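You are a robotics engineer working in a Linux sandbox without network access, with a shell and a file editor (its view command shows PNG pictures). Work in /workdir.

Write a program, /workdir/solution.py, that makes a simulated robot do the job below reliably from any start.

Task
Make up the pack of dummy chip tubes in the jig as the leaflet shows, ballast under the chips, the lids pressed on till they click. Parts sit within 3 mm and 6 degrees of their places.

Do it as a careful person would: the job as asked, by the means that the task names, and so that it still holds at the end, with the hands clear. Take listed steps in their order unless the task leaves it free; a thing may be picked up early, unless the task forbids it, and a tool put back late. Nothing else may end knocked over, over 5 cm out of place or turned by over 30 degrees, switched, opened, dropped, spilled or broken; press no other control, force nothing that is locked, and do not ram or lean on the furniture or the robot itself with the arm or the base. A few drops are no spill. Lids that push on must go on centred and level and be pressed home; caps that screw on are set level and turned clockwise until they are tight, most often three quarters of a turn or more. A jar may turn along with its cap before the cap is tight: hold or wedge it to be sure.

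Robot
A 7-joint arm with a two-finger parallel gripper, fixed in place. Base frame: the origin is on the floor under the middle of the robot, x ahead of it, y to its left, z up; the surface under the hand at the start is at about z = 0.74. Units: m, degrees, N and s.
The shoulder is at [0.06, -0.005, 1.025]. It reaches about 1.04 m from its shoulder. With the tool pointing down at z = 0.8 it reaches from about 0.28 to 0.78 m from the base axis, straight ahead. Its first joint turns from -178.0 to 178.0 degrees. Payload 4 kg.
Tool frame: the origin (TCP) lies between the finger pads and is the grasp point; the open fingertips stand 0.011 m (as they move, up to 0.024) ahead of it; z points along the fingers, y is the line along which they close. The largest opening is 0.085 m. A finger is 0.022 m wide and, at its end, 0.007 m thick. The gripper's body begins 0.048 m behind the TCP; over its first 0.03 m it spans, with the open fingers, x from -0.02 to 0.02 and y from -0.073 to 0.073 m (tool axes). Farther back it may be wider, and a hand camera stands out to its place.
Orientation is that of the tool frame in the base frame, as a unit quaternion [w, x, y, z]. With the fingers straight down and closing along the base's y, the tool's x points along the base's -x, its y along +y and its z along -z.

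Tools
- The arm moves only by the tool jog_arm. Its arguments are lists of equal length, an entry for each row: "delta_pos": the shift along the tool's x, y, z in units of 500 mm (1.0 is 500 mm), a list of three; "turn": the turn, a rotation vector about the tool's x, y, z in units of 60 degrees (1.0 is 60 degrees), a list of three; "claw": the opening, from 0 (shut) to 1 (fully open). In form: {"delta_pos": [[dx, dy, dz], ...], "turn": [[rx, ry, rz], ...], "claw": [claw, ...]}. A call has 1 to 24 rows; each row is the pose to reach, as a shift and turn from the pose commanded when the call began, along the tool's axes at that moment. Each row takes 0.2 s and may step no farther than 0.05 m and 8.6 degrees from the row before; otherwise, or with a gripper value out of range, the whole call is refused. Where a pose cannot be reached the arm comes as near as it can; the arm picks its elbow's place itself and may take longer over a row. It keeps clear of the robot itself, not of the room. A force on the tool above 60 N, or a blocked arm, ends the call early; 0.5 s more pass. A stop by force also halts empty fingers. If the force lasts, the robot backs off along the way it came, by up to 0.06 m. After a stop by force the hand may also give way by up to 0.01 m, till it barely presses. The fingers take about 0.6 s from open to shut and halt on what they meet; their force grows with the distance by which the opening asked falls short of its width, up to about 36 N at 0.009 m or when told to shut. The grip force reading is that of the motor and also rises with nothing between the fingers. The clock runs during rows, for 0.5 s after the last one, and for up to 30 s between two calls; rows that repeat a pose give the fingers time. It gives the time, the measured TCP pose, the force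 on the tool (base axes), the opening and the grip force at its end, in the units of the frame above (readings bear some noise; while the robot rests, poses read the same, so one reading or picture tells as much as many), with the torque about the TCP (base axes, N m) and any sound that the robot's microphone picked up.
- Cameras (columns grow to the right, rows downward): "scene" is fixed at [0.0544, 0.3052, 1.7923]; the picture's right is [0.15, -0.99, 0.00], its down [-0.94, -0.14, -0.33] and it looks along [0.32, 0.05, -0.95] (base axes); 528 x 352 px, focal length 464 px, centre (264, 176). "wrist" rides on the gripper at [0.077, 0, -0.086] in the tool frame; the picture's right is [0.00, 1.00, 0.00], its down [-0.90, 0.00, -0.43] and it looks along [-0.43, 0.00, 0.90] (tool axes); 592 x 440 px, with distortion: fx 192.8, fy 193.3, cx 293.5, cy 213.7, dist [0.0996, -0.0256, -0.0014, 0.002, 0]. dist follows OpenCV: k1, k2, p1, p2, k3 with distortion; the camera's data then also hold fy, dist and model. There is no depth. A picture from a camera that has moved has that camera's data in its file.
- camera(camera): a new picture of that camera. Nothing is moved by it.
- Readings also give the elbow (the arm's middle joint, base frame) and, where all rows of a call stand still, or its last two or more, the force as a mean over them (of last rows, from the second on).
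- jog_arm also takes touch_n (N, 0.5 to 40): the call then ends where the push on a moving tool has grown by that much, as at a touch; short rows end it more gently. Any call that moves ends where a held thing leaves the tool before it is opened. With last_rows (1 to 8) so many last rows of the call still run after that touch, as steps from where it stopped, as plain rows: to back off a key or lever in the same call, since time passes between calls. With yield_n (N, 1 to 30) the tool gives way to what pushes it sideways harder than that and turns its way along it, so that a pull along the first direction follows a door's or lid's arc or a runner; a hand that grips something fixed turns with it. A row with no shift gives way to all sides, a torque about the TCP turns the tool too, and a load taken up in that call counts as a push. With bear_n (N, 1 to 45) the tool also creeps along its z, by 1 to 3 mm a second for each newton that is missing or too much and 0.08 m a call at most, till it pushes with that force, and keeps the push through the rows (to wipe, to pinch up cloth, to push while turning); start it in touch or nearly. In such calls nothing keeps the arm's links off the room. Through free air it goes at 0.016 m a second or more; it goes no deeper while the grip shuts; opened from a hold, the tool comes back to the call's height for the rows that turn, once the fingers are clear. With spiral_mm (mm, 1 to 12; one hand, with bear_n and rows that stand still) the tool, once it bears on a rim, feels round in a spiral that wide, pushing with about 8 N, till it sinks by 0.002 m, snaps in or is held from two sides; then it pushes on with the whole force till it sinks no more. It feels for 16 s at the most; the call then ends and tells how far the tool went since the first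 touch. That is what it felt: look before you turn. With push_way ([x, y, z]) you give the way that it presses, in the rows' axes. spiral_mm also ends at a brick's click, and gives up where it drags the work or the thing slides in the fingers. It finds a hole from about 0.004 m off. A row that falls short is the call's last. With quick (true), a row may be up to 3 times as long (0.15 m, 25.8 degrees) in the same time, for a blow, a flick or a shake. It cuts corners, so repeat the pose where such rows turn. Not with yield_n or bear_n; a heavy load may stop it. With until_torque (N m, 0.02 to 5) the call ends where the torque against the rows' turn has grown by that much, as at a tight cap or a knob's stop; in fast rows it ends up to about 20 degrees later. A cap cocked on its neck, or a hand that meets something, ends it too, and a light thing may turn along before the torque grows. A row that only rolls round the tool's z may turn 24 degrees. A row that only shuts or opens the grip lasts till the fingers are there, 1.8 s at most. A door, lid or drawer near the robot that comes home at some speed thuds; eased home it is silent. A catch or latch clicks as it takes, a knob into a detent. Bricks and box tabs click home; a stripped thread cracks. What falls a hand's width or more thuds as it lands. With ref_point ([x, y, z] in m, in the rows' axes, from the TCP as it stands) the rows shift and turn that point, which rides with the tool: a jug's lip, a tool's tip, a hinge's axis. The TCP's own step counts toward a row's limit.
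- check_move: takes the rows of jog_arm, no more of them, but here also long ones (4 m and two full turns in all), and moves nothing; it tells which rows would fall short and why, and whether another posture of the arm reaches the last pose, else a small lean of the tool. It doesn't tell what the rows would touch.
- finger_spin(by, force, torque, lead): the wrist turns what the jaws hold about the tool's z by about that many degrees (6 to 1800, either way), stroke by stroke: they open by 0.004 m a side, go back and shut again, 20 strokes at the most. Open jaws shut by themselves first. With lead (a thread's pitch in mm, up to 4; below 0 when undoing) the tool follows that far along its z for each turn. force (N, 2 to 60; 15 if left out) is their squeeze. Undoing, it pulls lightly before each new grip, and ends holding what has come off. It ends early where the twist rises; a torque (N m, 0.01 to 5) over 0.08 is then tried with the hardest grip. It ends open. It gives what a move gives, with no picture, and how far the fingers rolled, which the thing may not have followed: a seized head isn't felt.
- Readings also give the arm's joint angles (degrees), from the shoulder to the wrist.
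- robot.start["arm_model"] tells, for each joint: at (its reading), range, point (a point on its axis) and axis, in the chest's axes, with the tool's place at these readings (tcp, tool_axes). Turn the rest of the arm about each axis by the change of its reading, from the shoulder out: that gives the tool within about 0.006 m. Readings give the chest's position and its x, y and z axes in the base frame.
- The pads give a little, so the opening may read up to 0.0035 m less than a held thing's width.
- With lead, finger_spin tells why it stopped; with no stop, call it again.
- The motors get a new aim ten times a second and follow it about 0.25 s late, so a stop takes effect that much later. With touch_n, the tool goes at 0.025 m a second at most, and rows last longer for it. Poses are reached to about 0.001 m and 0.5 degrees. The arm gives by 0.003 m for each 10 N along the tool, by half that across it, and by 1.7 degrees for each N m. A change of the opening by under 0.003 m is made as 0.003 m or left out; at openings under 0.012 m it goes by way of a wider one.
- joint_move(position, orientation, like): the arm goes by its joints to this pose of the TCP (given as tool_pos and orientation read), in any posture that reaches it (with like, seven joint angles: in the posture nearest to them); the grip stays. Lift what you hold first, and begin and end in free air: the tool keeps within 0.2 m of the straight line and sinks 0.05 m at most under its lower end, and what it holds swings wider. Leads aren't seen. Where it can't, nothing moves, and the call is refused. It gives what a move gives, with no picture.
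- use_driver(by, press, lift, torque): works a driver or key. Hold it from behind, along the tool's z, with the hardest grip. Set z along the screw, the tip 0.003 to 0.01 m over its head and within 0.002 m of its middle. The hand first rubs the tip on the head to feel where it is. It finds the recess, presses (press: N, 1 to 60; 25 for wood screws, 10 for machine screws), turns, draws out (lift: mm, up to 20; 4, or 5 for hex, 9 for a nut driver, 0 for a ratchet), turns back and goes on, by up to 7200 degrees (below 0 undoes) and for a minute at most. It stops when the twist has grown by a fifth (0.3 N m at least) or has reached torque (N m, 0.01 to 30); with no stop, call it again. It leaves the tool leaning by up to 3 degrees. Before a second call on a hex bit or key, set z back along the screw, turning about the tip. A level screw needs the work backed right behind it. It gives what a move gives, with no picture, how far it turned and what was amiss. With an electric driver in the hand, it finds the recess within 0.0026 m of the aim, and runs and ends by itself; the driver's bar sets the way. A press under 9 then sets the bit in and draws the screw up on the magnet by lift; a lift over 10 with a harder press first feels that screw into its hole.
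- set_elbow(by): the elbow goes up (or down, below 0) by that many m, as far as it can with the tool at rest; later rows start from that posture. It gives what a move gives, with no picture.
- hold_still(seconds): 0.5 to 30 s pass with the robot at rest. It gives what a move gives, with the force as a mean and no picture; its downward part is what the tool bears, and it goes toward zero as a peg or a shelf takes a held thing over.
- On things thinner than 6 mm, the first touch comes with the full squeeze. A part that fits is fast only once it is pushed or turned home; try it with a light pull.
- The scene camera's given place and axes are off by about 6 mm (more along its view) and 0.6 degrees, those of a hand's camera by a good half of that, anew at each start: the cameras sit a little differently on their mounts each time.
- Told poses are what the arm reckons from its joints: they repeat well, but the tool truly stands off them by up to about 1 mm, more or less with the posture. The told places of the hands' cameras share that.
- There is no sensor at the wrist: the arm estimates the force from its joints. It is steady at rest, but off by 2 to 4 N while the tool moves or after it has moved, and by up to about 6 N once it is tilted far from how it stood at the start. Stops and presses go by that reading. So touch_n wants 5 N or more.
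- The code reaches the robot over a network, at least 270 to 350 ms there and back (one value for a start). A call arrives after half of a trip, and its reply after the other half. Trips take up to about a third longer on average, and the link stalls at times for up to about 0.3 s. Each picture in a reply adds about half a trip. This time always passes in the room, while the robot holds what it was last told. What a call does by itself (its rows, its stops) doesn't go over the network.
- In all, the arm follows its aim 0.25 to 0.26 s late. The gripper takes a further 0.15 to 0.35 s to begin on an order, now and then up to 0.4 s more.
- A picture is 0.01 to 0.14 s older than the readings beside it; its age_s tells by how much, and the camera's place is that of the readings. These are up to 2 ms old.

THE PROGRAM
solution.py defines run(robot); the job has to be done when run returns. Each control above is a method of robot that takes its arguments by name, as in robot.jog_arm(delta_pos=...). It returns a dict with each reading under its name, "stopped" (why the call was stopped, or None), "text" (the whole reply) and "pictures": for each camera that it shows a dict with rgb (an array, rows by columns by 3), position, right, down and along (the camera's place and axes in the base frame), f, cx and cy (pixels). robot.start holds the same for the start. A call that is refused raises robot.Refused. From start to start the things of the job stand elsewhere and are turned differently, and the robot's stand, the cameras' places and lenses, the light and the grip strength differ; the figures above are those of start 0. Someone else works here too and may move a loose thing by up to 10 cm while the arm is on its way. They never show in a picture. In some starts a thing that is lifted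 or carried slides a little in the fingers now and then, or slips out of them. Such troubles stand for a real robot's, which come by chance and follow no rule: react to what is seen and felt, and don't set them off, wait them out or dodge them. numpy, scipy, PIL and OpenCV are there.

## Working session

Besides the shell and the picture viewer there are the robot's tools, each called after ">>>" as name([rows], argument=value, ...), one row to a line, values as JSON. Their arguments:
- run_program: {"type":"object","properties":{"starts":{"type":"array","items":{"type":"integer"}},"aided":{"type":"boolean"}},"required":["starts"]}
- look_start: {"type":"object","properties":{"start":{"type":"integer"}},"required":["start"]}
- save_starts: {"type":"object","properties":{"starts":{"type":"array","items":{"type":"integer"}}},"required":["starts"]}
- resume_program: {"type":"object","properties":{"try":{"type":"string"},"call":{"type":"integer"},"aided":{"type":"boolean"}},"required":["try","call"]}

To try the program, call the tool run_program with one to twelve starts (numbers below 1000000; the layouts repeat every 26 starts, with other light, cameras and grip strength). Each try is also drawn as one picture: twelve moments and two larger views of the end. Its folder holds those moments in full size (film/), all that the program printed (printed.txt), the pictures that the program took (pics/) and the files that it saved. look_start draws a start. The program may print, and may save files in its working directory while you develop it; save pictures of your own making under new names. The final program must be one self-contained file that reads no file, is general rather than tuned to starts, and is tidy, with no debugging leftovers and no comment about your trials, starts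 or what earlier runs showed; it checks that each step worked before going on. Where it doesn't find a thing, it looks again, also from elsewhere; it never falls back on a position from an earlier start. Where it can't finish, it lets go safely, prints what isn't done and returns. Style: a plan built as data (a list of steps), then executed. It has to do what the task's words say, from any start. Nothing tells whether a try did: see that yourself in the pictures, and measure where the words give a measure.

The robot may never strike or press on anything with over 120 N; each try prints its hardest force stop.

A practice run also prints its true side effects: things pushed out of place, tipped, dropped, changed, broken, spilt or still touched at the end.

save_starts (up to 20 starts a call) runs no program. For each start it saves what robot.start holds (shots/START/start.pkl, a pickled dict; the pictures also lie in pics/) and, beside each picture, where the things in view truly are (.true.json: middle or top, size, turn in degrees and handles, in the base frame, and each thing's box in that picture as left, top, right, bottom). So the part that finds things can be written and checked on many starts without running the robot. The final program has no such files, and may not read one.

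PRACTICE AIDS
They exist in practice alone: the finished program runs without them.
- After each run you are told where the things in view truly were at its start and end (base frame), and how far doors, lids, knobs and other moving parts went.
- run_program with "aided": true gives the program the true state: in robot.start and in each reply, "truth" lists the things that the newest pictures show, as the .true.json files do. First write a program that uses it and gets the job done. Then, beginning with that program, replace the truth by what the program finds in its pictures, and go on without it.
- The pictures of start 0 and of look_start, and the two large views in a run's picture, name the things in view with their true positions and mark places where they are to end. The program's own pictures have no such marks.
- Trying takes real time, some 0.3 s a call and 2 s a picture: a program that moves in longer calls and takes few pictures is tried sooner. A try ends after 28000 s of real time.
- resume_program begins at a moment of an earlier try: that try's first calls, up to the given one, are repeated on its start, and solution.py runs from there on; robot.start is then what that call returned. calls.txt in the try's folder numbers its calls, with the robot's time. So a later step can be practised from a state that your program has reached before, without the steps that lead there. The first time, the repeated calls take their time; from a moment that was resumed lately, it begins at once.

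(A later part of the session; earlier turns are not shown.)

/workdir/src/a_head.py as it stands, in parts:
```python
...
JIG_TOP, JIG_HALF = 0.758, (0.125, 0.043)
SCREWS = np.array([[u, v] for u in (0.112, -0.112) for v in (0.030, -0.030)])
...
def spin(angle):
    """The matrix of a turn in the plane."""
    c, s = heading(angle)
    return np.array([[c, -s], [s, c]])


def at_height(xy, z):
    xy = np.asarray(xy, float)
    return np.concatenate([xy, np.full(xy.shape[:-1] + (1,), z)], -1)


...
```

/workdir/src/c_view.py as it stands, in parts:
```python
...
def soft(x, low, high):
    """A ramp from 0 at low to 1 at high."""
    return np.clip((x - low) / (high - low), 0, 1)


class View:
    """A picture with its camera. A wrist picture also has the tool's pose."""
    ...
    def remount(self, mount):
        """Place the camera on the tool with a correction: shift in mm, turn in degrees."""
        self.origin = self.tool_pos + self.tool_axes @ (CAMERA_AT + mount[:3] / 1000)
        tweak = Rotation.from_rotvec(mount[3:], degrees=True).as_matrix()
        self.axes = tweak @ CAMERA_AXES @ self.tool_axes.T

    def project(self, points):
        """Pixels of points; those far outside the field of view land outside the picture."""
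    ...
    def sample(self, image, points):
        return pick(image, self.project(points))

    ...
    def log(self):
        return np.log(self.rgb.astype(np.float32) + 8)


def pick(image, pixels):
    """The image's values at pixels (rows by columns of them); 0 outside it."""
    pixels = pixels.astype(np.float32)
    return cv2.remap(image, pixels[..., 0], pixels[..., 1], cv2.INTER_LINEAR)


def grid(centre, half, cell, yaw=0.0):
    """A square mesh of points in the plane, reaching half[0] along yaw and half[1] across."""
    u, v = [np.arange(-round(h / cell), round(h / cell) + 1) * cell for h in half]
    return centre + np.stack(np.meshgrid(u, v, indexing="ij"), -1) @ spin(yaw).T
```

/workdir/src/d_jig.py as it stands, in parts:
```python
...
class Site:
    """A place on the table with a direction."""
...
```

>>> run_program(starts=[0,1,3,5,7,12,14,15,17,18,21,25], aided=true)

```text
start 0: the program ran to its end; ended at 53 s after 28 calls; force stops 0; side effects: none; picture: runs/009_start0/film.png
truly, at the start (base frame, m): plain tube middle [0.233, 0.667, 0.787], turned 154.0 degrees; pink sleeve middle [0.19, 0.388, 0.774], turned 117.0 degrees; ballast weight middle [0.597, 0.308, 0.765], turned 108.0 degrees; fake chip stack middle [0.412, 0.3, 0.758], turned 131.0 degrees; plain tube middle [0.437, 0.474, 0.787], turned 173.0 degrees; green sleeve middle [0.199, 0.539, 0.774], turned -156.0 degrees; ballast weight middle [0.675, 0.088, 0.765], turned 56.0 degrees; fake chip stack middle [0.632, 0.187, 0.758], turned 93.0 degrees; plain tube middle [0.242, 0.464, 0.787], turned -124.0 degrees; blue sleeve middle [0.291, 0.366, 0.774], turned -95.0 degrees; ballast weight middle [0.458, 0.25, 0.765], turned 138.0 degrees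; fake chip stack middle [0.593, 0.069, 0.758], turned -115.0 degrees; tube carrier middle [0.409, 0.167, 0.754], turned 150.0 degrees; tube lid middle [0.668, -0.034, 0.748], turned -162.0 degrees; tube lid middle [0.82, 0.219, 0.748], turned -61.0 degrees; tube lid middle [0.742, 0.134, 0.748], turned -154.0 degrees
truly, at the end (base frame, m): plain tube middle [0.233, 0.667, 0.787], turned 154.0 degrees; pink sleeve middle [0.19, 0.388, 0.774], turned 117.0 degrees; ballast weight middle [0.597, 0.308, 0.765], turned 108.0 degrees; fake chip stack middle [0.412, 0.3, 0.758], turned 131.0 degrees; plain tube middle [0.437, 0.474, 0.787], turned 173.0 degrees; green sleeve middle [0.199, 0.539, 0.774], turned -156.0 degrees; ballast weight middle [0.675, 0.088, 0.765], turned 56.0 degrees; fake chip stack middle [0.632, 0.187, 0.758], turned 93.0 degrees; plain tube middle [0.242, 0.464, 0.787], turned -124.0 degrees; blue sleeve middle [0.291, 0.366, 0.774], turned -95.0 degrees; ballast weight middle [0.458, 0.25, 0.765], turned 138.0 degrees; fake chip stack middle [0.593, 0.069, 0.758], turned -115.0 degrees; tube carrier middle [0.409, 0.167, 0.754], turned 150.0 degrees; tube lid middle [0.668, -0.034, 0.748], turned -162.0 degrees; tube lid middle [0.82, 0.219, 0.748], turned -61.0 degrees; tube lid middle [0.742, 0.134, 0.748], turned -154.0 degrees
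[(0.88, [0.456, 0.346], 136.0), (0.91, [0.452, 0.346], 136.0), (0.9, [0.448, 0.354], 134.0)]

start 1: the program ran to its end; ended at 55 s after 29 calls; force stops 0; side effects: none; picture: runs/009_start1/film.png
truly, at the start (base frame, m): plain tube middle [0.643, 0.492, 0.787], turned 16.0 degrees; pink sleeve middle [0.584, 0.584, 0.774], turned -66.0 degrees; ballast weight middle [0.462, -0.214, 0.765], turned -158.0 degrees; fake chip stack middle [0.406, 0.018, 0.758], turned 71.0 degrees; plain tube middle [0.488, 0.364, 0.787], turned 12.0 degrees; green sleeve middle [0.511, 0.451, 0.774], turned 15.0 degrees; ballast weight middle [0.58, -0.026, 0.765], turned -47.0 degrees; fake chip stack middle [0.643, 0.092, 0.758], turned 54.0 degrees; plain tube middle [0.631, 0.331, 0.787], turned 135.0 degrees; blue sleeve middle [0.437, 0.546, 0.774], turned -5.0 degrees; ballast weight middle [0.63, 0.205, 0.765], turned 13.0 degrees; fake chip stack middle [0.4, -0.111, 0.758], turned -136.0 degrees; tube carrier middle [0.473, 0.208, 0.754], turned 78.0 degrees; tube lid middle [0.386, -0.192, 0.748], turned -9.0 degrees; tube lid middle [0.609, -0.097, 0.748], turned 91.0 degrees; tube lid middle [0.757, -0.233, 0.748], turned 74.0 degrees
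truly, at the end (base frame, m): plain tube middle [0.643, 0.492, 0.787], turned 16.0 degrees; pink sleeve middle [0.584, 0.584, 0.774], turned -66.0 degrees; ballast weight middle [0.462, -0.214, 0.765], turned -158.0 degrees; fake chip stack middle [0.406, 0.018, 0.758], turned 71.0 degrees; plain tube middle [0.488, 0.364, 0.787], turned 12.0 degrees; green sleeve middle [0.511, 0.451, 0.774], turned 15.0 degrees; ballast weight middle [0.58, -0.026, 0.765], turned -47.0 degrees; fake chip stack middle [0.643, 0.092, 0.758], turned 54.0 degrees; plain tube middle [0.631, 0.331, 0.787], turned 135.0 degrees; blue sleeve middle [0.437, 0.546, 0.774], turned -5.0 degrees; ballast weight middle [0.63, 0.205, 0.765], turned 13.0 degrees; tube carrier middle [0.473, 0.208, 0.754], turned 78.0 degrees; tube lid middle [0.609, -0.097, 0.748], turned 91.0 degrees; tube lid middle [0.757, -0.233, 0.748], turned 74.0 degrees; spindle cap middle [0.447, 0.63, 0.751], turned -90.0 degrees; spindle cap middle [0.517, 0.63, 0.751], turned -90.0 degrees
[(0.73, [0.584, 0.162], 88.0), (0.82, [0.564, 0.166], 90.0), (0.91, [0.568, 0.178], 90.0)]

start 3: the program ran to its end; ended at 52 s after 29 calls; force stops 0; side effects: none; picture: runs/009_start3/film.png
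truly, at the start (base frame, m): plain tube middle [0.591, 0.409, 0.787], turned -166.0 degrees; pink sleeve middle [0.695, 0.457, 0.774], turned 5.0 degrees; ballast weight middle [0.706, -0.005, 0.765], turned -96.0 degrees; fake chip stack middle [0.735, 0.153, 0.758], turned 163.0 degrees; plain tube middle [0.651, 0.331, 0.787], turned -3.0 degrees; green sleeve middle [0.735, 0.305, 0.774], turned 136.0 degrees; ballast weight middle [0.507, 0.328, 0.765], turned 94.0 degrees; fake chip stack middle [0.758, -0.173, 0.758], turned -120.0 degrees; plain tube middle [0.829, 0.53, 0.787], turned -163.0 degrees; blue sleeve middle [0.58, 0.49, 0.774], turned 15.0 degrees; ballast weight middle [0.537, -0.155, 0.765], turned 75.0 degrees; fake chip stack middle [0.669, -0.218, 0.758], turned 159.0 degrees; tube carrier middle [0.575, 0.206, 0.754], turned -89.0 degrees; tube lid middle [0.739, 0.076, 0.748], turned 163.0 degrees; tube lid middle [0.617, -0.062, 0.748], turned -129.0 degrees; tube lid middle [0.553, 0.026, 0.748], turned 161.0 degrees
truly, at the end (base frame, m): plain tube middle [0.591, 0.409, 0.787], turned -166.0 degrees; pink sleeve middle [0.695, 0.457, 0.774], turned 5.0 degrees; ballast weight middle [0.706, -0.005, 0.765], turned -96.0 degrees; fake chip stack middle [0.735, 0.153, 0.758], turned 163.0 degrees; plain tube middle [0.651, 0.331, 0.787], turned -3.0 degrees; green sleeve middle [0.735, 0.305, 0.774], turned 136.0 degrees; ballast weight middle [0.507, 0.328, 0.765], turned 94.0 degrees; fake chip stack middle [0.758, -0.173, 0.758], turned -120.0 degrees; plain tube middle [0.829, 0.53, 0.787], turned -163.0 degrees; blue sleeve middle [0.58, 0.49, 0.774], turned 15.0 degrees; ballast weight middle [0.537, -0.155, 0.765],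 turned 75.0 degrees; fake chip stack middle [0.669, -0.218, 0.758], turned 159.0 degrees; tube carrier middle [0.575, 0.206, 0.754], turned -89.0 degrees; tube lid middle [0.739, 0.076, 0.748], turned 163.0 degrees; tube lid middle [0.617, -0.062, 0.748], turned -129.0 degrees; tube lid middle [0.553, 0.026, 0.748], turned 161.0 degrees
[(0.73, [0.664, 0.146], 90.0), (0.68, [0.656, 0.178], 88.0), (0.83, [0.668, 0.178], 88.0)]

start 5: the program ran to its end; ended at 51 s after 28 calls; force stops 0; side effects: none; picture: runs/009_start5/film.png
truly, at the start (base frame, m): plain tube middle [0.392, 0.341, 0.787], turned -118.0 degrees; pink sleeve middle [0.643, 0.243, 0.774], turned 137.0 degrees; ballast weight middle [0.377, 0.155, 0.765], turned -49.0 degrees; fake chip stack middle [0.58, -0.035, 0.758], turned 73.0 degrees; plain tube middle [0.657, 0.553, 0.787], turned -142.0 degrees; green sleeve middle [0.422, 0.449, 0.774], turned 148.0 degrees; ballast weight middle [0.742, -0.083, 0.765], turned -78.0 degrees; fake chip stack middle [0.646, 0.043, 0.758], turned -7.0 degrees; plain tube middle [0.572, 0.408, 0.787], turned -118.0 degrees; blue sleeve middle [0.566, 0.523, 0.774], turned -176.0 degrees; ballast weight middle [0.553, 0.071, 0.765], turned -77.0 degrees; fake chip stack middle [0.397, 0.088, 0.758], turned 171.0 degrees; tube carrier middle [0.49, 0.237, 0.754], turned -90.0 degrees; tube lid middle [0.424, -0.142, 0.748], turned -87.0 degrees; tube lid middle [0.654, 0.153, 0.748], turned -129.0 degrees; tube lid middle [0.619, -0.141, 0.748], turned 3.0 degrees
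truly, at the end (base frame, m): plain tube middle [0.392, 0.341, 0.787], turned -118.0 degrees; pink sleeve middle [0.643, 0.243, 0.774], turned 137.0 degrees; ballast weight middle [0.377, 0.155, 0.765], turned -49.0 degrees; fake chip stack middle [0.58, -0.035, 0.758], turned 73.0 degrees; plain tube middle [0.657, 0.553, 0.787], turned -142.0 degrees; green sleeve middle [0.422, 0.449, 0.774], turned 148.0 degrees; ballast weight middle [0.742, -0.083, 0.765], turned -78.0 degrees; fake chip stack middle [0.646, 0.043, 0.758], turned -7.0 degrees; plain tube middle [0.572, 0.408, 0.787], turned -118.0 degrees; blue sleeve middle [0.566, 0.523, 0.774], turned -176.0 degrees; ballast weight middle [0.553, 0.071, 0.765], turned -77.0 degrees; fake chip stack middle [0.397, 0.088, 0.758], turned 171.0 degrees; tube carrier middle [0.49, 0.237, 0.754], turned -90.0 degrees; tube lid middle [0.424, -0.142, 0.748], turned -87.0 degrees; tube lid middle [0.654, 0.153, 0.748], turned -129.0 degrees; tube lid middle [0.619, -0.141, 0.748], turned 3.0 degrees
[(0.86, [0.568, 0.222], 90.0), (0.45, [0.488, 0.75], 182.0), (0.88, [0.564, 0.23], 90.0)]

start 7: the program ran to its end; ended at 51 s after 28 calls; force stops 0; side effects: none; picture: runs/009_start7/film.png
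truly, at the start (base frame, m): plain tube middle [0.585, 0.528, 0.787], turned 1.0 degrees; pink sleeve middle [0.71, 0.21, 0.774], turned -158.0 degrees; ballast weight middle [0.64, -0.187, 0.765], turned -73.0 degrees; fake chip stack middle [0.713, 0.125, 0.758], turned 160.0 degrees; plain tube middle [0.726, 0.46, 0.787], turned 133.0 degrees; green sleeve middle [0.646, 0.354, 0.774], turned -174.0 degrees; ballast weight middle [0.711, 0.041, 0.765], turned -10.0 degrees; fake chip stack middle [0.718, -0.11, 0.758], turned -144.0 degrees; plain tube middle [0.457, 0.241, 0.787], turned 12.0 degrees; blue sleeve middle [0.451, 0.415, 0.774], turned 83.0 degrees; ballast weight middle [0.514, 0.007, 0.765], turned -121.0 degrees; fake chip stack middle [0.789, -0.133, 0.758], turned -101.0 degrees; tube carrier middle [0.545, 0.296, 0.754], turned -89.0 degrees; tube lid middle [0.501, -0.085, 0.748], turned -86.0 degrees; tube lid middle [0.523, -0.25, 0.748], turned -9.0 degrees; tube lid middle [0.586, -0.068, 0.748], turned 93.0 degrees
truly, at the end (base frame, m): plain tube middle [0.585, 0.528, 0.787], turned 1.0 degrees; pink sleeve middle [0.71, 0.21, 0.774], turned -158.0 degrees; ballast weight middle [0.64, -0.187, 0.765], turned -73.0 degrees; fake chip stack middle [0.713, 0.125, 0.758], turned 160.0 degrees; plain tube middle [0.726, 0.46, 0.787], turned 133.0 degrees; green sleeve middle [0.646, 0.354, 0.774], turned -174.0 degrees; ballast weight middle [0.711, 0.041, 0.765], turned -10.0 degrees; fake chip stack middle [0.718, -0.11, 0.758], turned -144.0 degrees; plain tube middle [0.457, 0.241, 0.787], turned 12.0 degrees; blue sleeve middle [0.451, 0.415, 0.774], turned 83.0 degrees; ballast weight middle [0.514, 0.007, 0.765], turned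 -121.0 degrees; fake chip stack middle [0.789, -0.133, 0.758], turned -101.0 degrees; tube carrier middle [0.545, 0.296, 0.754], turned -89.0 degrees; tube lid middle [0.501, -0.085, 0.748], turned -86.0 degrees; tube lid middle [0.523, -0.25, 0.748], turned -9.0 degrees; tube lid middle [0.586, -0.068, 0.748], turned 93.0 degrees
[(0.92, [0.616, 0.186], 90.0), (0.89, [0.612, 0.182], 90.0), (0.95, [0.616, 0.182], 90.0)]

start 12: the program ran to its end; ended at 51 s after 28 calls; force stops 0; side effects: none; picture: runs/009_start12/film.png
truly, at the start (base frame, m): plain tube middle [0.444, 0.348, 0.787], turned 119.0 degrees; pink sleeve middle [0.512, 0.603, 0.774], turned -179.0 degrees; ballast weight middle [0.426, 0.23, 0.765], turned 123.0 degrees; fake chip stack middle [0.46, 0.161, 0.758], turned 161.0 degrees; plain tube middle [0.729, 0.355, 0.787], turned -172.0 degrees; green sleeve middle [0.738, 0.538, 0.774], turned 81.0 degrees; ballast weight middle [0.762, -0.086, 0.765], turned -135.0 degrees; fake chip stack middle [0.577, 0.089, 0.758], turned -118.0 degrees; plain tube middle [0.53, 0.428, 0.787], turned -67.0 degrees; blue sleeve middle [0.464, 0.527, 0.774], turned -157.0 degrees; ballast weight middle [0.709, 0.165, 0.765], turned 173.0 degrees; fake chip stack middle [0.561, -0.089, 0.758], turned -118.0 degrees; tube carrier middle [0.529, 0.262, 0.754], turned -90.0 degrees; tube lid middle [0.482, -0.156, 0.748], turned 159.0 degrees; tube lid middle [0.734, 0.055, 0.748], turned -118.0 degrees; tube lid middle [0.519, 0.005, 0.748], turned 125.0 degrees
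truly, at the end (base frame, m): plain tube middle [0.444, 0.348, 0.787], turned 119.0 degrees; pink sleeve middle [0.512, 0.603, 0.774], turned -179.0 degrees; ballast weight middle [0.426, 0.23, 0.765], turned 123.0 degrees; fake chip stack middle [0.46, 0.161, 0.758], turned 161.0 degrees; plain tube middle [0.729, 0.355, 0.787], turned -172.0 degrees; green sleeve middle [0.738, 0.538, 0.774], turned 81.0 degrees; ballast weight middle [0.762, -0.086, 0.765], turned -135.0 degrees; fake chip stack middle [0.577, 0.089, 0.758], turned -118.0 degrees; plain tube middle [0.53, 0.428, 0.787], turned -67.0 degrees; blue sleeve middle [0.464, 0.527, 0.774], turned -157.0 degrees; ballast weight middle [0.709, 0.165, 0.765], turned 173.0 degrees; fake chip stack middle [0.561, -0.089, 0.758], turned -118.0 degrees; tube carrier middle [0.529, 0.262, 0.754], turned -90.0 degrees; tube lid middle [0.482, -0.156, 0.748], turned 159.0 degrees; tube lid middle [0.734, 0.055, 0.748], turned -118.0 degrees; tube lid middle [0.519, 0.005, 0.748], turned 125.0 degrees
[(0.83, [0.636, 0.286], 92.0), (0.69, [0.612, 0.278], 92.0), (0.85, [0.616, 0.282], 92.0)]

start 14: the program ran to its end; ended at 55 s after 28 calls; force stops 0; side effects: none; picture: runs/009_start14/film.png
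truly, at the start (base frame, m): plain tube middle [0.227, 0.416, 0.787], turned -126.0 degrees; pink sleeve middle [0.198, 0.584, 0.774], turned -119.0 degrees; ballast weight middle [0.36, 0.278, 0.765], turned 82.0 degrees; fake chip stack middle [0.509, 0.171, 0.758], turned 105.0 degrees; plain tube middle [0.3, 0.556, 0.787], turned -145.0 degrees; green sleeve middle [0.156, 0.497, 0.774], turned 84.0 degrees; ballast weight middle [0.533, 0.255, 0.765], turned 64.0 degrees; fake chip stack middle [0.617, 0.319, 0.758], turned 33.0 degrees; plain tube middle [0.366, 0.61, 0.787], turned 18.0 degrees; blue sleeve middle [0.177, 0.67, 0.774], turned 51.0 degrees; ballast weight middle [0.481, 0.497, 0.765], turned -122.0 degrees; fake chip stack middle [0.706, 0.296, 0.758], turned -109.0 degrees; tube carrier middle [0.392, 0.357, 0.754], turned 135.0 degrees; tube lid middle [0.553, 0.109, 0.748], turned 134.0 degrees; tube lid middle [0.55, 0.444, 0.748], turned 48.0 degrees; tube lid middle [0.665, 0.191, 0.748], turned 168.0 degrees
truly, at the end (base frame, m): plain tube middle [0.227, 0.416, 0.787], turned -126.0 degrees; pink sleeve middle [0.198, 0.584, 0.774], turned -119.0 degrees; ballast weight middle [0.36, 0.278, 0.765], turned 82.0 degrees; fake chip stack middle [0.509, 0.171, 0.758], turned 105.0 degrees; plain tube middle [0.3, 0.556, 0.787], turned -145.0 degrees; green sleeve middle [0.156, 0.497, 0.774], turned 84.0 degrees; ballast weight middle [0.533, 0.255, 0.765], turned 64.0 degrees; fake chip stack middle [0.617, 0.319, 0.758], turned 33.0 degrees; plain tube middle [0.366, 0.61, 0.787], turned 18.0 degrees; blue sleeve middle [0.177, 0.67, 0.774], turned 51.0 degrees; ballast weight middle [0.481, 0.497, 0.765], turned -122.0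 degrees; fake chip stack middle [0.706, 0.296, 0.758], turned -109.0 degrees; tube carrier middle [0.392, 0.357, 0.754], turned 135.0 degrees; tube lid middle [0.553, 0.109, 0.748], turned 134.0 degrees; tube lid middle [0.55, 0.444, 0.748], turned 48.0 degrees; tube lid middle [0.665, 0.191, 0.748], turned 168.0 degrees
[(0.84, [0.444, 0.414], 136.0), (0.8, [0.448, 0.41], 136.0), (0.94, [0.448, 0.426], 136.0)]

start 15: the program ran to its end; ended at 50 s after 28 calls; force stops 0; side effects: none; picture: runs/009_start15/film.png
truly, at the start (base frame, m): plain tube middle [0.264, 0.753, 0.787], turned -30.0 degrees; pink sleeve middle [0.052, 0.742, 0.774], turned 60.0 degrees; ballast weight middle [0.425, 0.404, 0.765], turned -124.0 degrees; fake chip stack middle [0.438, 0.502, 0.758], turned 58.0 degrees; plain tube middle [0.145, 0.559, 0.787], turned 8.0 degrees; green sleeve middle [0.04, 0.52, 0.774], turned -132.0 degrees; ballast weight middle [0.574, 0.276, 0.765], turned -17.0 degrees; fake chip stack middle [0.351, 0.225, 0.758], turned 134.0 degrees; plain tube middle [0.305, 0.645, 0.787], turned 17.0 degrees; blue sleeve middle [0.001, 0.618, 0.774], turned 54.0 degrees; ballast weight middle [0.44, 0.164, 0.765], turned -164.0 degrees; fake chip stack middle [0.589, 0.188, 0.758], turned -103.0 degrees; tube carrier middle [0.26, 0.426, 0.754], turned -38.0 degrees; tube lid middle [0.562, 0.376, 0.748], turned -136.0 degrees; tube lid middle [0.497, 0.209, 0.748], turned -50.0 degrees; tube lid middle [0.452, 0.275, 0.748], turned -108.0 degrees
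truly, at the end (base frame, m): plain tube middle [0.264, 0.753, 0.787], turned -30.0 degrees; pink sleeve middle [0.052, 0.742, 0.774], turned 60.0 degrees; ballast weight middle [0.425, 0.404, 0.765], turned -124.0 degrees; fake chip stack middle [0.438, 0.502, 0.758], turned 58.0 degrees; plain tube middle [0.145, 0.559, 0.787], turned 8.0 degrees; green sleeve middle [0.04, 0.52, 0.774], turned -132.0 degrees; ballast weight middle [0.574, 0.276, 0.765], turned -17.0 degrees; fake chip stack middle [0.351, 0.225, 0.758], turned 134.0 degrees; plain tube middle [0.305, 0.645, 0.787], turned 17.0 degrees; blue sleeve middle [0.001, 0.618, 0.774], turned 54.0 degrees; ballast weight middle [0.44, 0.164, 0.765], turned -164.0 degrees; fake chip stack middle [0.589, 0.188, 0.758], turned -103.0 degrees; tube carrier middle [0.26, 0.426, 0.754], turned -38.0 degrees; tube lid middle [0.562, 0.376, 0.748], turned -136.0 degrees; tube lid middle [0.497, 0.209, 0.748], turned -50.0 degrees; tube lid middle [0.452, 0.275, 0.748], turned -108.0 degrees
[(0.37, [0.376, 0.45], 226.0), (0.79, [0.3, 0.486], 136.0), (0.52, [0.312, 0.49], 136.0)]

start 17: the program ran to its end; ended at 51 s after 28 calls; force stops 0; side effects: none; picture: runs/009_start17/film.png
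truly, at the start (base frame, m): plain tube middle [0.506, 0.391, 0.787], turned -73.0 degrees; pink sleeve middle [0.737, 0.605, 0.774], turned -86.0 degrees; ballast weight middle [0.534, 0.064, 0.765], turned 36.0 degrees; fake chip stack middle [0.489, -0.031, 0.758], turned 81.0 degrees; plain tube middle [0.565, 0.484, 0.787], turned -167.0 degrees; green sleeve middle [0.646, 0.469, 0.774], turned -64.0 degrees; ballast weight middle [0.679, 0.272, 0.765], turned -166.0 degrees; fake chip stack middle [0.698, 0.184, 0.758], turned 89.0 degrees; plain tube middle [0.684, 0.365, 0.787], turned 161.0 degrees; blue sleeve middle [0.469, 0.557, 0.774], turned -93.0 degrees; ballast weight middle [0.655, 0.02, 0.765], turned 74.0 degrees; fake chip stack middle [0.65, 0.083, 0.758], turned 9.0 degrees; tube carrier middle [0.494, 0.215, 0.754], turned -124.0 degrees; tube lid middle [0.516, -0.195, 0.748], turned -144.0 degrees; tube lid middle [0.557, -0.077, 0.748], turned -88.0 degrees; tube lid middle [0.765, 0.002, 0.748], turned -174.0 degrees
truly, at the end (base frame, m): plain tube middle [0.506, 0.391, 0.787], turned -73.0 degrees; pink sleeve middle [0.737, 0.605, 0.774], turned -86.0 degrees; ballast weight middle [0.534, 0.064, 0.765], turned 36.0 degrees; fake chip stack middle [0.489, -0.031, 0.758], turned 81.0 degrees; plain tube middle [0.565, 0.484, 0.787], turned -167.0 degrees; green sleeve middle [0.646, 0.469, 0.774], turned -64.0 degrees; ballast weight middle [0.679, 0.272, 0.765], turned -166.0 degrees; fake chip stack middle [0.698, 0.184, 0.758], turned 89.0 degrees; plain tube middle [0.684, 0.365, 0.787], turned 161.0 degrees; blue sleeve middle [0.469, 0.557, 0.774], turned -93.0 degrees; ballast weight middle [0.655, 0.02, 0.765],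 turned 74.0 degrees; fake chip stack middle [0.65, 0.083, 0.758], turned 9.0 degrees; tube carrier middle [0.494, 0.215, 0.754], turned -124.0 degrees; tube lid middle [0.516, -0.195, 0.748], turned -144.0 degrees; tube lid middle [0.557, -0.077, 0.748], turned -88.0 degrees; tube lid middle [0.765, 0.002, 0.748], turned -174.0 degrees
[(0.87, [0.64, 0.226], 92.0), (0.79, [0.608, 0.222], 92.0), (0.88, [0.616, 0.234], 90.0)]

start 18: the program ran to its end; ended at 52 s after 29 calls; force stops 0; side effects: none; picture: runs/009_start18/film.png
truly, at the start (base frame, m): plain tube middle [0.417, 0.425, 0.787], turned 31.0 degrees; pink sleeve middle [0.445, 0.52, 0.774], turned -7.0 degrees; ballast weight middle [0.511, 0.015, 0.765], turned 7.0 degrees; fake chip stack middle [0.684, -0.188, 0.758], turned -92.0 degrees; plain tube middle [0.597, 0.521, 0.787], turned -144.0 degrees; green sleeve middle [0.686, 0.532, 0.774], turned -54.0 degrees; ballast weight middle [0.467, -0.218, 0.765], turned -95.0 degrees; fake chip stack middle [0.625, 0.0, 0.758], turned -47.0 degrees; plain tube middle [0.674, 0.41, 0.787], turned -16.0 degrees; blue sleeve middle [0.699, 0.252, 0.774], turned -32.0 degrees; ballast weight middle [0.555, 0.199, 0.765], turned -72.0 degrees; fake chip stack middle [0.499, 0.074, 0.758], turned 98.0 degrees; tube carrier middle [0.47, 0.247, 0.754], turned -90.0 degrees; tube lid middle [0.468, -0.077, 0.748], turned -3.0 degrees; tube lid middle [0.686, 0.142, 0.748], turned -74.0 degrees; tube lid middle [0.596, -0.117, 0.748], turned -81.0 degrees
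truly, at the end (base frame, m): plain tube middle [0.417, 0.425, 0.787], turned 31.0 degrees; pink sleeve middle [0.445, 0.52, 0.774], turned -7.0 degrees; ballast weight middle [0.511, 0.015, 0.765], turned 7.0 degrees; fake chip stack middle [0.684, -0.188, 0.758], turned -92.0 degrees; plain tube middle [0.597, 0.521, 0.787], turned -144.0 degrees; green sleeve middle [0.686, 0.532, 0.774], turned -54.0 degrees; ballast weight middle [0.467, -0.218, 0.765], turned -95.0 degrees; fake chip stack middle [0.625, 0.0, 0.758], turned -47.0 degrees; plain tube middle [0.674, 0.41, 0.787], turned -16.0 degrees; blue sleeve middle [0.699, 0.252, 0.774], turned -32.0 degrees; ballast weight middle [0.555, 0.199, 0.765], turned -72.0 degrees; fake chip stack middle [0.499, 0.074, 0.758], turned 98.0 degrees; tube carrier middle [0.47, 0.247, 0.754], turned -90.0 degrees; tube lid middle [0.468, -0.077, 0.748], turned -3.0 degrees; tube lid middle [0.686, 0.142, 0.748], turned -74.0 degrees; tube lid middle [0.596, -0.117, 0.748], turned -81.0 degrees
[(0.83, [0.624, 0.234], 92.0), (0.72, [0.612, 0.214], 92.0), (0.9, [0.62, 0.23], 90.0)]

start 21: the program ran to its end; ended at 54 s after 28 calls; force stops 0; side effects: none; picture: runs/009_start21/film.png
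truly, at the start (base frame, m): plain tube middle [0.139, 0.69, 0.787], turned 81.0 degrees; pink sleeve middle [0.165, 0.534, 0.774], turned 121.0 degrees; ballast weight middle [0.384, 0.233, 0.765], turned 97.0 degrees; fake chip stack middle [0.433, 0.185, 0.758], turned -54.0 degrees; plain tube middle [0.355, 0.615, 0.787], turned 142.0 degrees; green sleeve middle [0.054, 0.586, 0.774], turned -126.0 degrees; ballast weight middle [0.637, 0.266, 0.765], turned -174.0 degrees; fake chip stack middle [0.634, 0.156, 0.758], turned -167.0 degrees; plain tube middle [0.289, 0.657, 0.787], turned 150.0 degrees; blue sleeve middle [0.189, 0.763, 0.774], turned -78.0 degrees; ballast weight middle [0.502, 0.512, 0.765], turned -121.0 degrees; fake chip stack middle [0.522, 0.379, 0.758], turned -52.0 degrees; tube carrier middle [0.277, 0.424, 0.754], turned -26.0 degrees; tube lid middle [0.508, 0.214, 0.748], turned -41.0 degrees; tube lid middle [0.596, 0.075, 0.748], turned 82.0 degrees; tube lid middle [0.689, 0.41, 0.748], turned 107.0 degrees
truly, at the end (base frame, m): plain tube middle [0.139, 0.69, 0.787], turned 81.0 degrees; pink sleeve middle [0.165, 0.534, 0.774], turned 121.0 degrees; ballast weight middle [0.384, 0.233, 0.765], turned 97.0 degrees; fake chip stack middle [0.433, 0.185, 0.758], turned -54.0 degrees; plain tube middle [0.355, 0.615, 0.787], turned 142.0 degrees; green sleeve middle [0.054, 0.586, 0.774], turned -126.0 degrees; ballast weight middle [0.637, 0.266, 0.765], turned -174.0 degrees; fake chip stack middle [0.634, 0.156, 0.758], turned -167.0 degrees; plain tube middle [0.289, 0.657, 0.787], turned 150.0 degrees; blue sleeve middle [0.189, 0.763, 0.774], turned -78.0 degrees; ballast weight middle [0.502, 0.512, 0.765],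 turned -121.0 degrees; fake chip stack middle [0.522, 0.379, 0.758], turned -52.0 degrees; tube carrier middle [0.277, 0.424, 0.754], turned -26.0 degrees; tube lid middle [0.508, 0.214, 0.748], turned -41.0 degrees; tube lid middle [0.596, 0.075, 0.748], turned 82.0 degrees; tube lid middle [0.689, 0.41, 0.748], turned 107.0 degrees
[(0.78, [0.392, 0.482], 134.0), (0.82, [0.376, 0.49], 134.0), (0.93, [0.38, 0.494], 136.0)]

start 25: the program ran to its end; ended at 54 s after 29 calls; force stops 0; side effects: none; picture: runs/009_start25/film.png
truly, at the start (base frame, m): plain tube middle [0.649, 0.527, 0.787], turned -128.0 degrees; pink sleeve middle [0.487, 0.42, 0.774], turned 172.0 degrees; ballast weight middle [0.547, 0.12, 0.765], turned 91.0 degrees; fake chip stack middle [0.788, -0.174, 0.758], turned -76.0 degrees; plain tube middle [0.725, 0.384, 0.787], turned 172.0 degrees; green sleeve middle [0.697, 0.181, 0.774], turned -117.0 degrees; ballast weight middle [0.62, -0.213, 0.765], turned 57.0 degrees; fake chip stack middle [0.522, -0.013, 0.758], turned -145.0 degrees; plain tube middle [0.695, 0.263, 0.787], turned -15.0 degrees; blue sleeve middle [0.53, 0.504, 0.774], turned -30.0 degrees; ballast weight middle [0.615, 0.029, 0.765], turned 35.0 degrees; fake chip stack middle [0.496, -0.212, 0.758], turned -58.0 degrees; tube carrier middle [0.466, 0.202, 0.754], turned 82.0 degrees; tube lid middle [0.675, -0.078, 0.748], turned 6.0 degrees; tube lid middle [0.512, -0.119, 0.748], turned 57.0 degrees; tube lid middle [0.709, 0.072, 0.748], turned 66.0 degrees
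truly, at the end (base frame, m): plain tube middle [0.649, 0.527, 0.787], turned -128.0 degrees; pink sleeve middle [0.487, 0.42, 0.774], turned 172.0 degrees; ballast weight middle [0.547, 0.12, 0.765], turned 91.0 degrees; fake chip stack middle [0.788, -0.174, 0.758], turned -76.0 degrees; plain tube middle [0.725, 0.384, 0.787], turned 172.0 degrees; green sleeve middle [0.697, 0.181, 0.774], turned -117.0 degrees; ballast weight middle [0.62, -0.213, 0.765], turned 57.0 degrees; fake chip stack middle [0.522, -0.013, 0.758], turned -145.0 degrees; plain tube middle [0.695, 0.263, 0.787], turned -15.0 degrees; blue sleeve middle [0.53, 0.504, 0.774], turned -30.0 degrees; ballast weight middle [0.615, 0.029, 0.765], turned 35.0 degrees; fake chip stack middle [0.496, -0.212, 0.758], turned -58.0 degrees; tube carrier middle [0.466, 0.202, 0.754], turned 82.0 degrees; tube lid middle [0.675, -0.078, 0.748], turned 6.0 degrees; tube lid middle [0.512, -0.119, 0.748], turned 57.0 degrees; tube lid middle [0.709, 0.072, 0.748], turned 66.0 degrees
[(0.88, [0.616, 0.178], 90.0), (0.82, [0.616, 0.174], 88.0), (0.96, [0.612, 0.182], 90.0)]
```

```bash
cd /workdir; cat >> src/d_jig.py <<'E'

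def spot_screws(view, jig):
    """Pixels of the jig's screw heads that show clearly, by their index in SCREWS."""
    cell = 0.001
    mesh = grid(jig.xy, (0.17, 0.09), cell, jig.yaw)
    warmth = view.log[..., 0] - view.log[..., 2]
    flat = view.sample(warmth, at_height(mesh, JIG_TOP))
    radius = np.linalg.norm(grid(np.zeros(2), (0.009, 0.009), cell), axis=-1)
    wood = cv2.erode(flat, ((radius > 0.0065) & (radius < 0.0085)).astype(np.uint8))
    spots = np.clip(wood - cv2.blur(flat, (5, 5)), 0, 0.3) * (wood > 0.25)
    spots = cv2.GaussianBlur(spots, (0, 0), 1.5)
    shifts = grid(np.zeros(2), (0.04, 0.04), cell)
    best, places = 0.0, []
    for yaw in np.arange(-6, 6.1, 0.5):
        local = shifts + (SCREWS @ spin(yaw).T)[:, None, None]
        score = sum(pick(spots, (p + (0.17, 0.09))[..., ::-1] / cell) for p in local)
        peak = np.unravel_index(score.argmax(), score.shape)
        if score[peak] > best:
            best, places = score[peak], jig.out(local[:, peak[0], peak[1]])
    found = {}
    for index, xy in enumerate(places):
        for _ in range(3):
            patch = grid(xy, (0.008, 0.008), 0.0004)
            radius = np.linalg.norm(patch - xy, axis=-1)
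            tone = view.sample(warmth, at_height(patch, JIG_TOP))
            ring = tone[(radius > 0.006) & (radius < 0.008)]
            weight = soft(1 - tone / max(np.median(ring), 0.1), 0.25, 0.65) * (radius < 0.006)
            xy = xy + (weight[..., None] * (patch - xy)).sum((0, 1)) / (weight.sum() + 1e-6)
        if ring.min() > max(0.2, 0.65 * np.median(ring)) and 140 < weight.sum() < 480:
            found[index] = view.project(at_height(xy, JIG_TOP)[None])[0]
    return found if len(found) > 1 else {}


def calibrate(views, jig):
    """Fit the camera's mount and the jig's place to the screws; None if they don't agree."""
    sightings = [(view, spot_screws(view, jig)) for view in views]
    sightings = [(view, found) for view, found in sightings if found]
    if len(sightings) < 4:
        return None

    def misses(x):
        screws = at_height(Site(x[6:8] / 1000, x[8]).out(SCREWS), JIG_TOP)
        rows = []
        for view, found in sightings:
            view.remount(x[:6])
            rows.append((view.project(screws[list(found)]) - list(found.values())).ravel())
        return np.concatenate(rows + [x[:3] / 20, x[3:6] / 2])

    fit = least_squares(misses, np.r_[np.zeros(6), jig.xy * 1000, jig.yaw])
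    fit = least_squares(misses, fit.x, loss="cauchy", f_scale=0.3)
    good = np.abs(fit.fun[:-6]).reshape(-1, 2).max(1) < 0.6
    if good.sum() < 13:
        return None
    return fit.x[:6], Site(fit.x[6:8] / 1000, fit.x[8])

E
cat > tmp/ld.py <<'E'
import sys,glob,json,pickle,time; sys.path.insert(0,'/workdir')
import numpy as np, cv2
src=''.join(open(f).read() for f in sorted(glob.glob('/workdir/src/[a-y]_*.py')))
open('/workdir/tmp/core.py','w').write(src)
sys.path.insert(0,'/workdir/tmp')
from core import *
def load(run):
    d=pickle.load(open(f'/workdir/runs/{run}/log.pkl','rb'))
    for e in d['log']:
        e['pic']['rgb']=cv2.imdecode(e['pic']['rgb'],1); e['view']=View(e['pic'],e['tool'])
    return d
SURV=[f'009_start{s}' for s in (0,1,3,5,7,12,14,15,17,18,21,25)]
def truth(run):
    s=int(run.split('start')[1])%26
    return json.load(open(f'/workdir/shots/{s}/pics/000_scene.true.json'))['things']
E
cat > tmp/t_cal.py <<'E'
from ld import *
import core
out={}
for run in SURV:
    d=load(run); V=[e['view'] for e in d['log'] if e['tag']=='jig']; jig=Site(*d['jig'])
    t=time.time(); F=[spot_screws(v,jig) for v in V]
    r=calibrate(V,jig)
    if r is None: print(run,'FAIL',[len(f) for f in F]); continue
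    m,j=r; out[run]=(m,j.xy,j.yaw)
    def misses(x):
        sc=at_height(Site(x[6:8]/1000,x[8]).out(SCREWS/np.abs(SCREWS)*x[9:11]/1000),JIG_TOP); rows=[]
        for v,f in zip(V,F):
            if f: v.remount(x[:6]); rows.append((v.project(sc[list(f)])-list(f.values())).ravel())
        return np.concatenate(rows)
    x0=np.r_[m,j.xy*1000,j.yaw,112,30]; e=misses(x0)
    f=least_squares(misses,x0)
    print(run,[len(f) for f in F],m.round(2),j.xy.round(4),round(j.yaw,2),'rms %.2f max %.2f'%(e.std(),abs(e).max()),f.x[9:].round(2),'%.2f'%f.fun.std(),(np.sqrt(np.diag(np.linalg.inv(f.jac.T@f.jac)))*0.15).round(2)[:6])
pickle.dump(out,open('/workdir/tmp/cal.pkl','wb'))
E
cd tmp; python3 t_cal.py
```

```text
009_start0 [3, 0, 4, 4, 3] [ 2.47  3.29 -0.5  -0.04  0.04  0.14] [0.4504 0.351 ] 135.01 rms 0.13 max 0.34 [111.95  29.85] 0.10 [0.54 0.36 0.35 0.11 0.07 0.05]
009_start1 [3, 0, 4, 4, 3] [ 1.29 -0.09 -4.22  0.03 -0.09  0.05] [0.5667 0.1798] 90.06 rms 0.14 max 0.55 [112.17  29.87] 0.09 [0.54 0.37 0.38 0.11 0.07 0.05]
009_start3 [2, 0, 4, 4, 4] [-0.56 -3.59  0.22  0.41  0.03  0.24] [0.6668 0.1804] 90.08 rms 0.17 max 0.45 [112.53  29.96] 0.08 [0.52 0.35 0.37 0.11 0.07 0.05]
009_start5 [4, 2, 4, 4, 4] [-0.48  2.34 -4.38 -0.06 -0.18  0.14] [0.5664 0.2298] 90.0 rms 0.15 max 0.41 [112.21  29.94] 0.12 [0.47 0.34 0.34 0.09 0.07 0.05]
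009_start7 [4, 0, 4, 4, 3] [ 0.76  0.07 -3.88  0.28  0.04  0.26] [0.6168 0.1805] 90.14 rms 0.16 max 0.52 [111.87  29.78] 0.12 [0.49 0.36 0.38 0.1  0.07 0.05]
009_start12 FAIL [2, 0, 4, 2, 3]
009_start14 FAIL [2, 0, 4, 2, 2]
009_start15 [4, 2, 4, 4, 4] [ 0.15  0.91 -5.38  0.35 -0.3  -0.13] [0.3076 0.493 ] 135.19 rms 0.19 max 0.81 [112.25  29.9 ] 0.15 [0.45 0.34 0.33 0.09 0.07 0.05]
009_start17 FAIL [2, 0, 4, 3, 3]
009_start18 FAIL [2, 0, 4, 2, 2]
009_start21 FAIL [2, 0, 4, 3, 2]
009_start25 [2, 2, 4, 4, 2] [ 2.73  2.42 -2.96  0.   -0.02  0.17] [0.6163 0.1794] 89.99 rms 0.18 max 0.40 [112.02  29.98] 0.17 [0.58 0.32 0.33 0.12 0.06 0.06]
```

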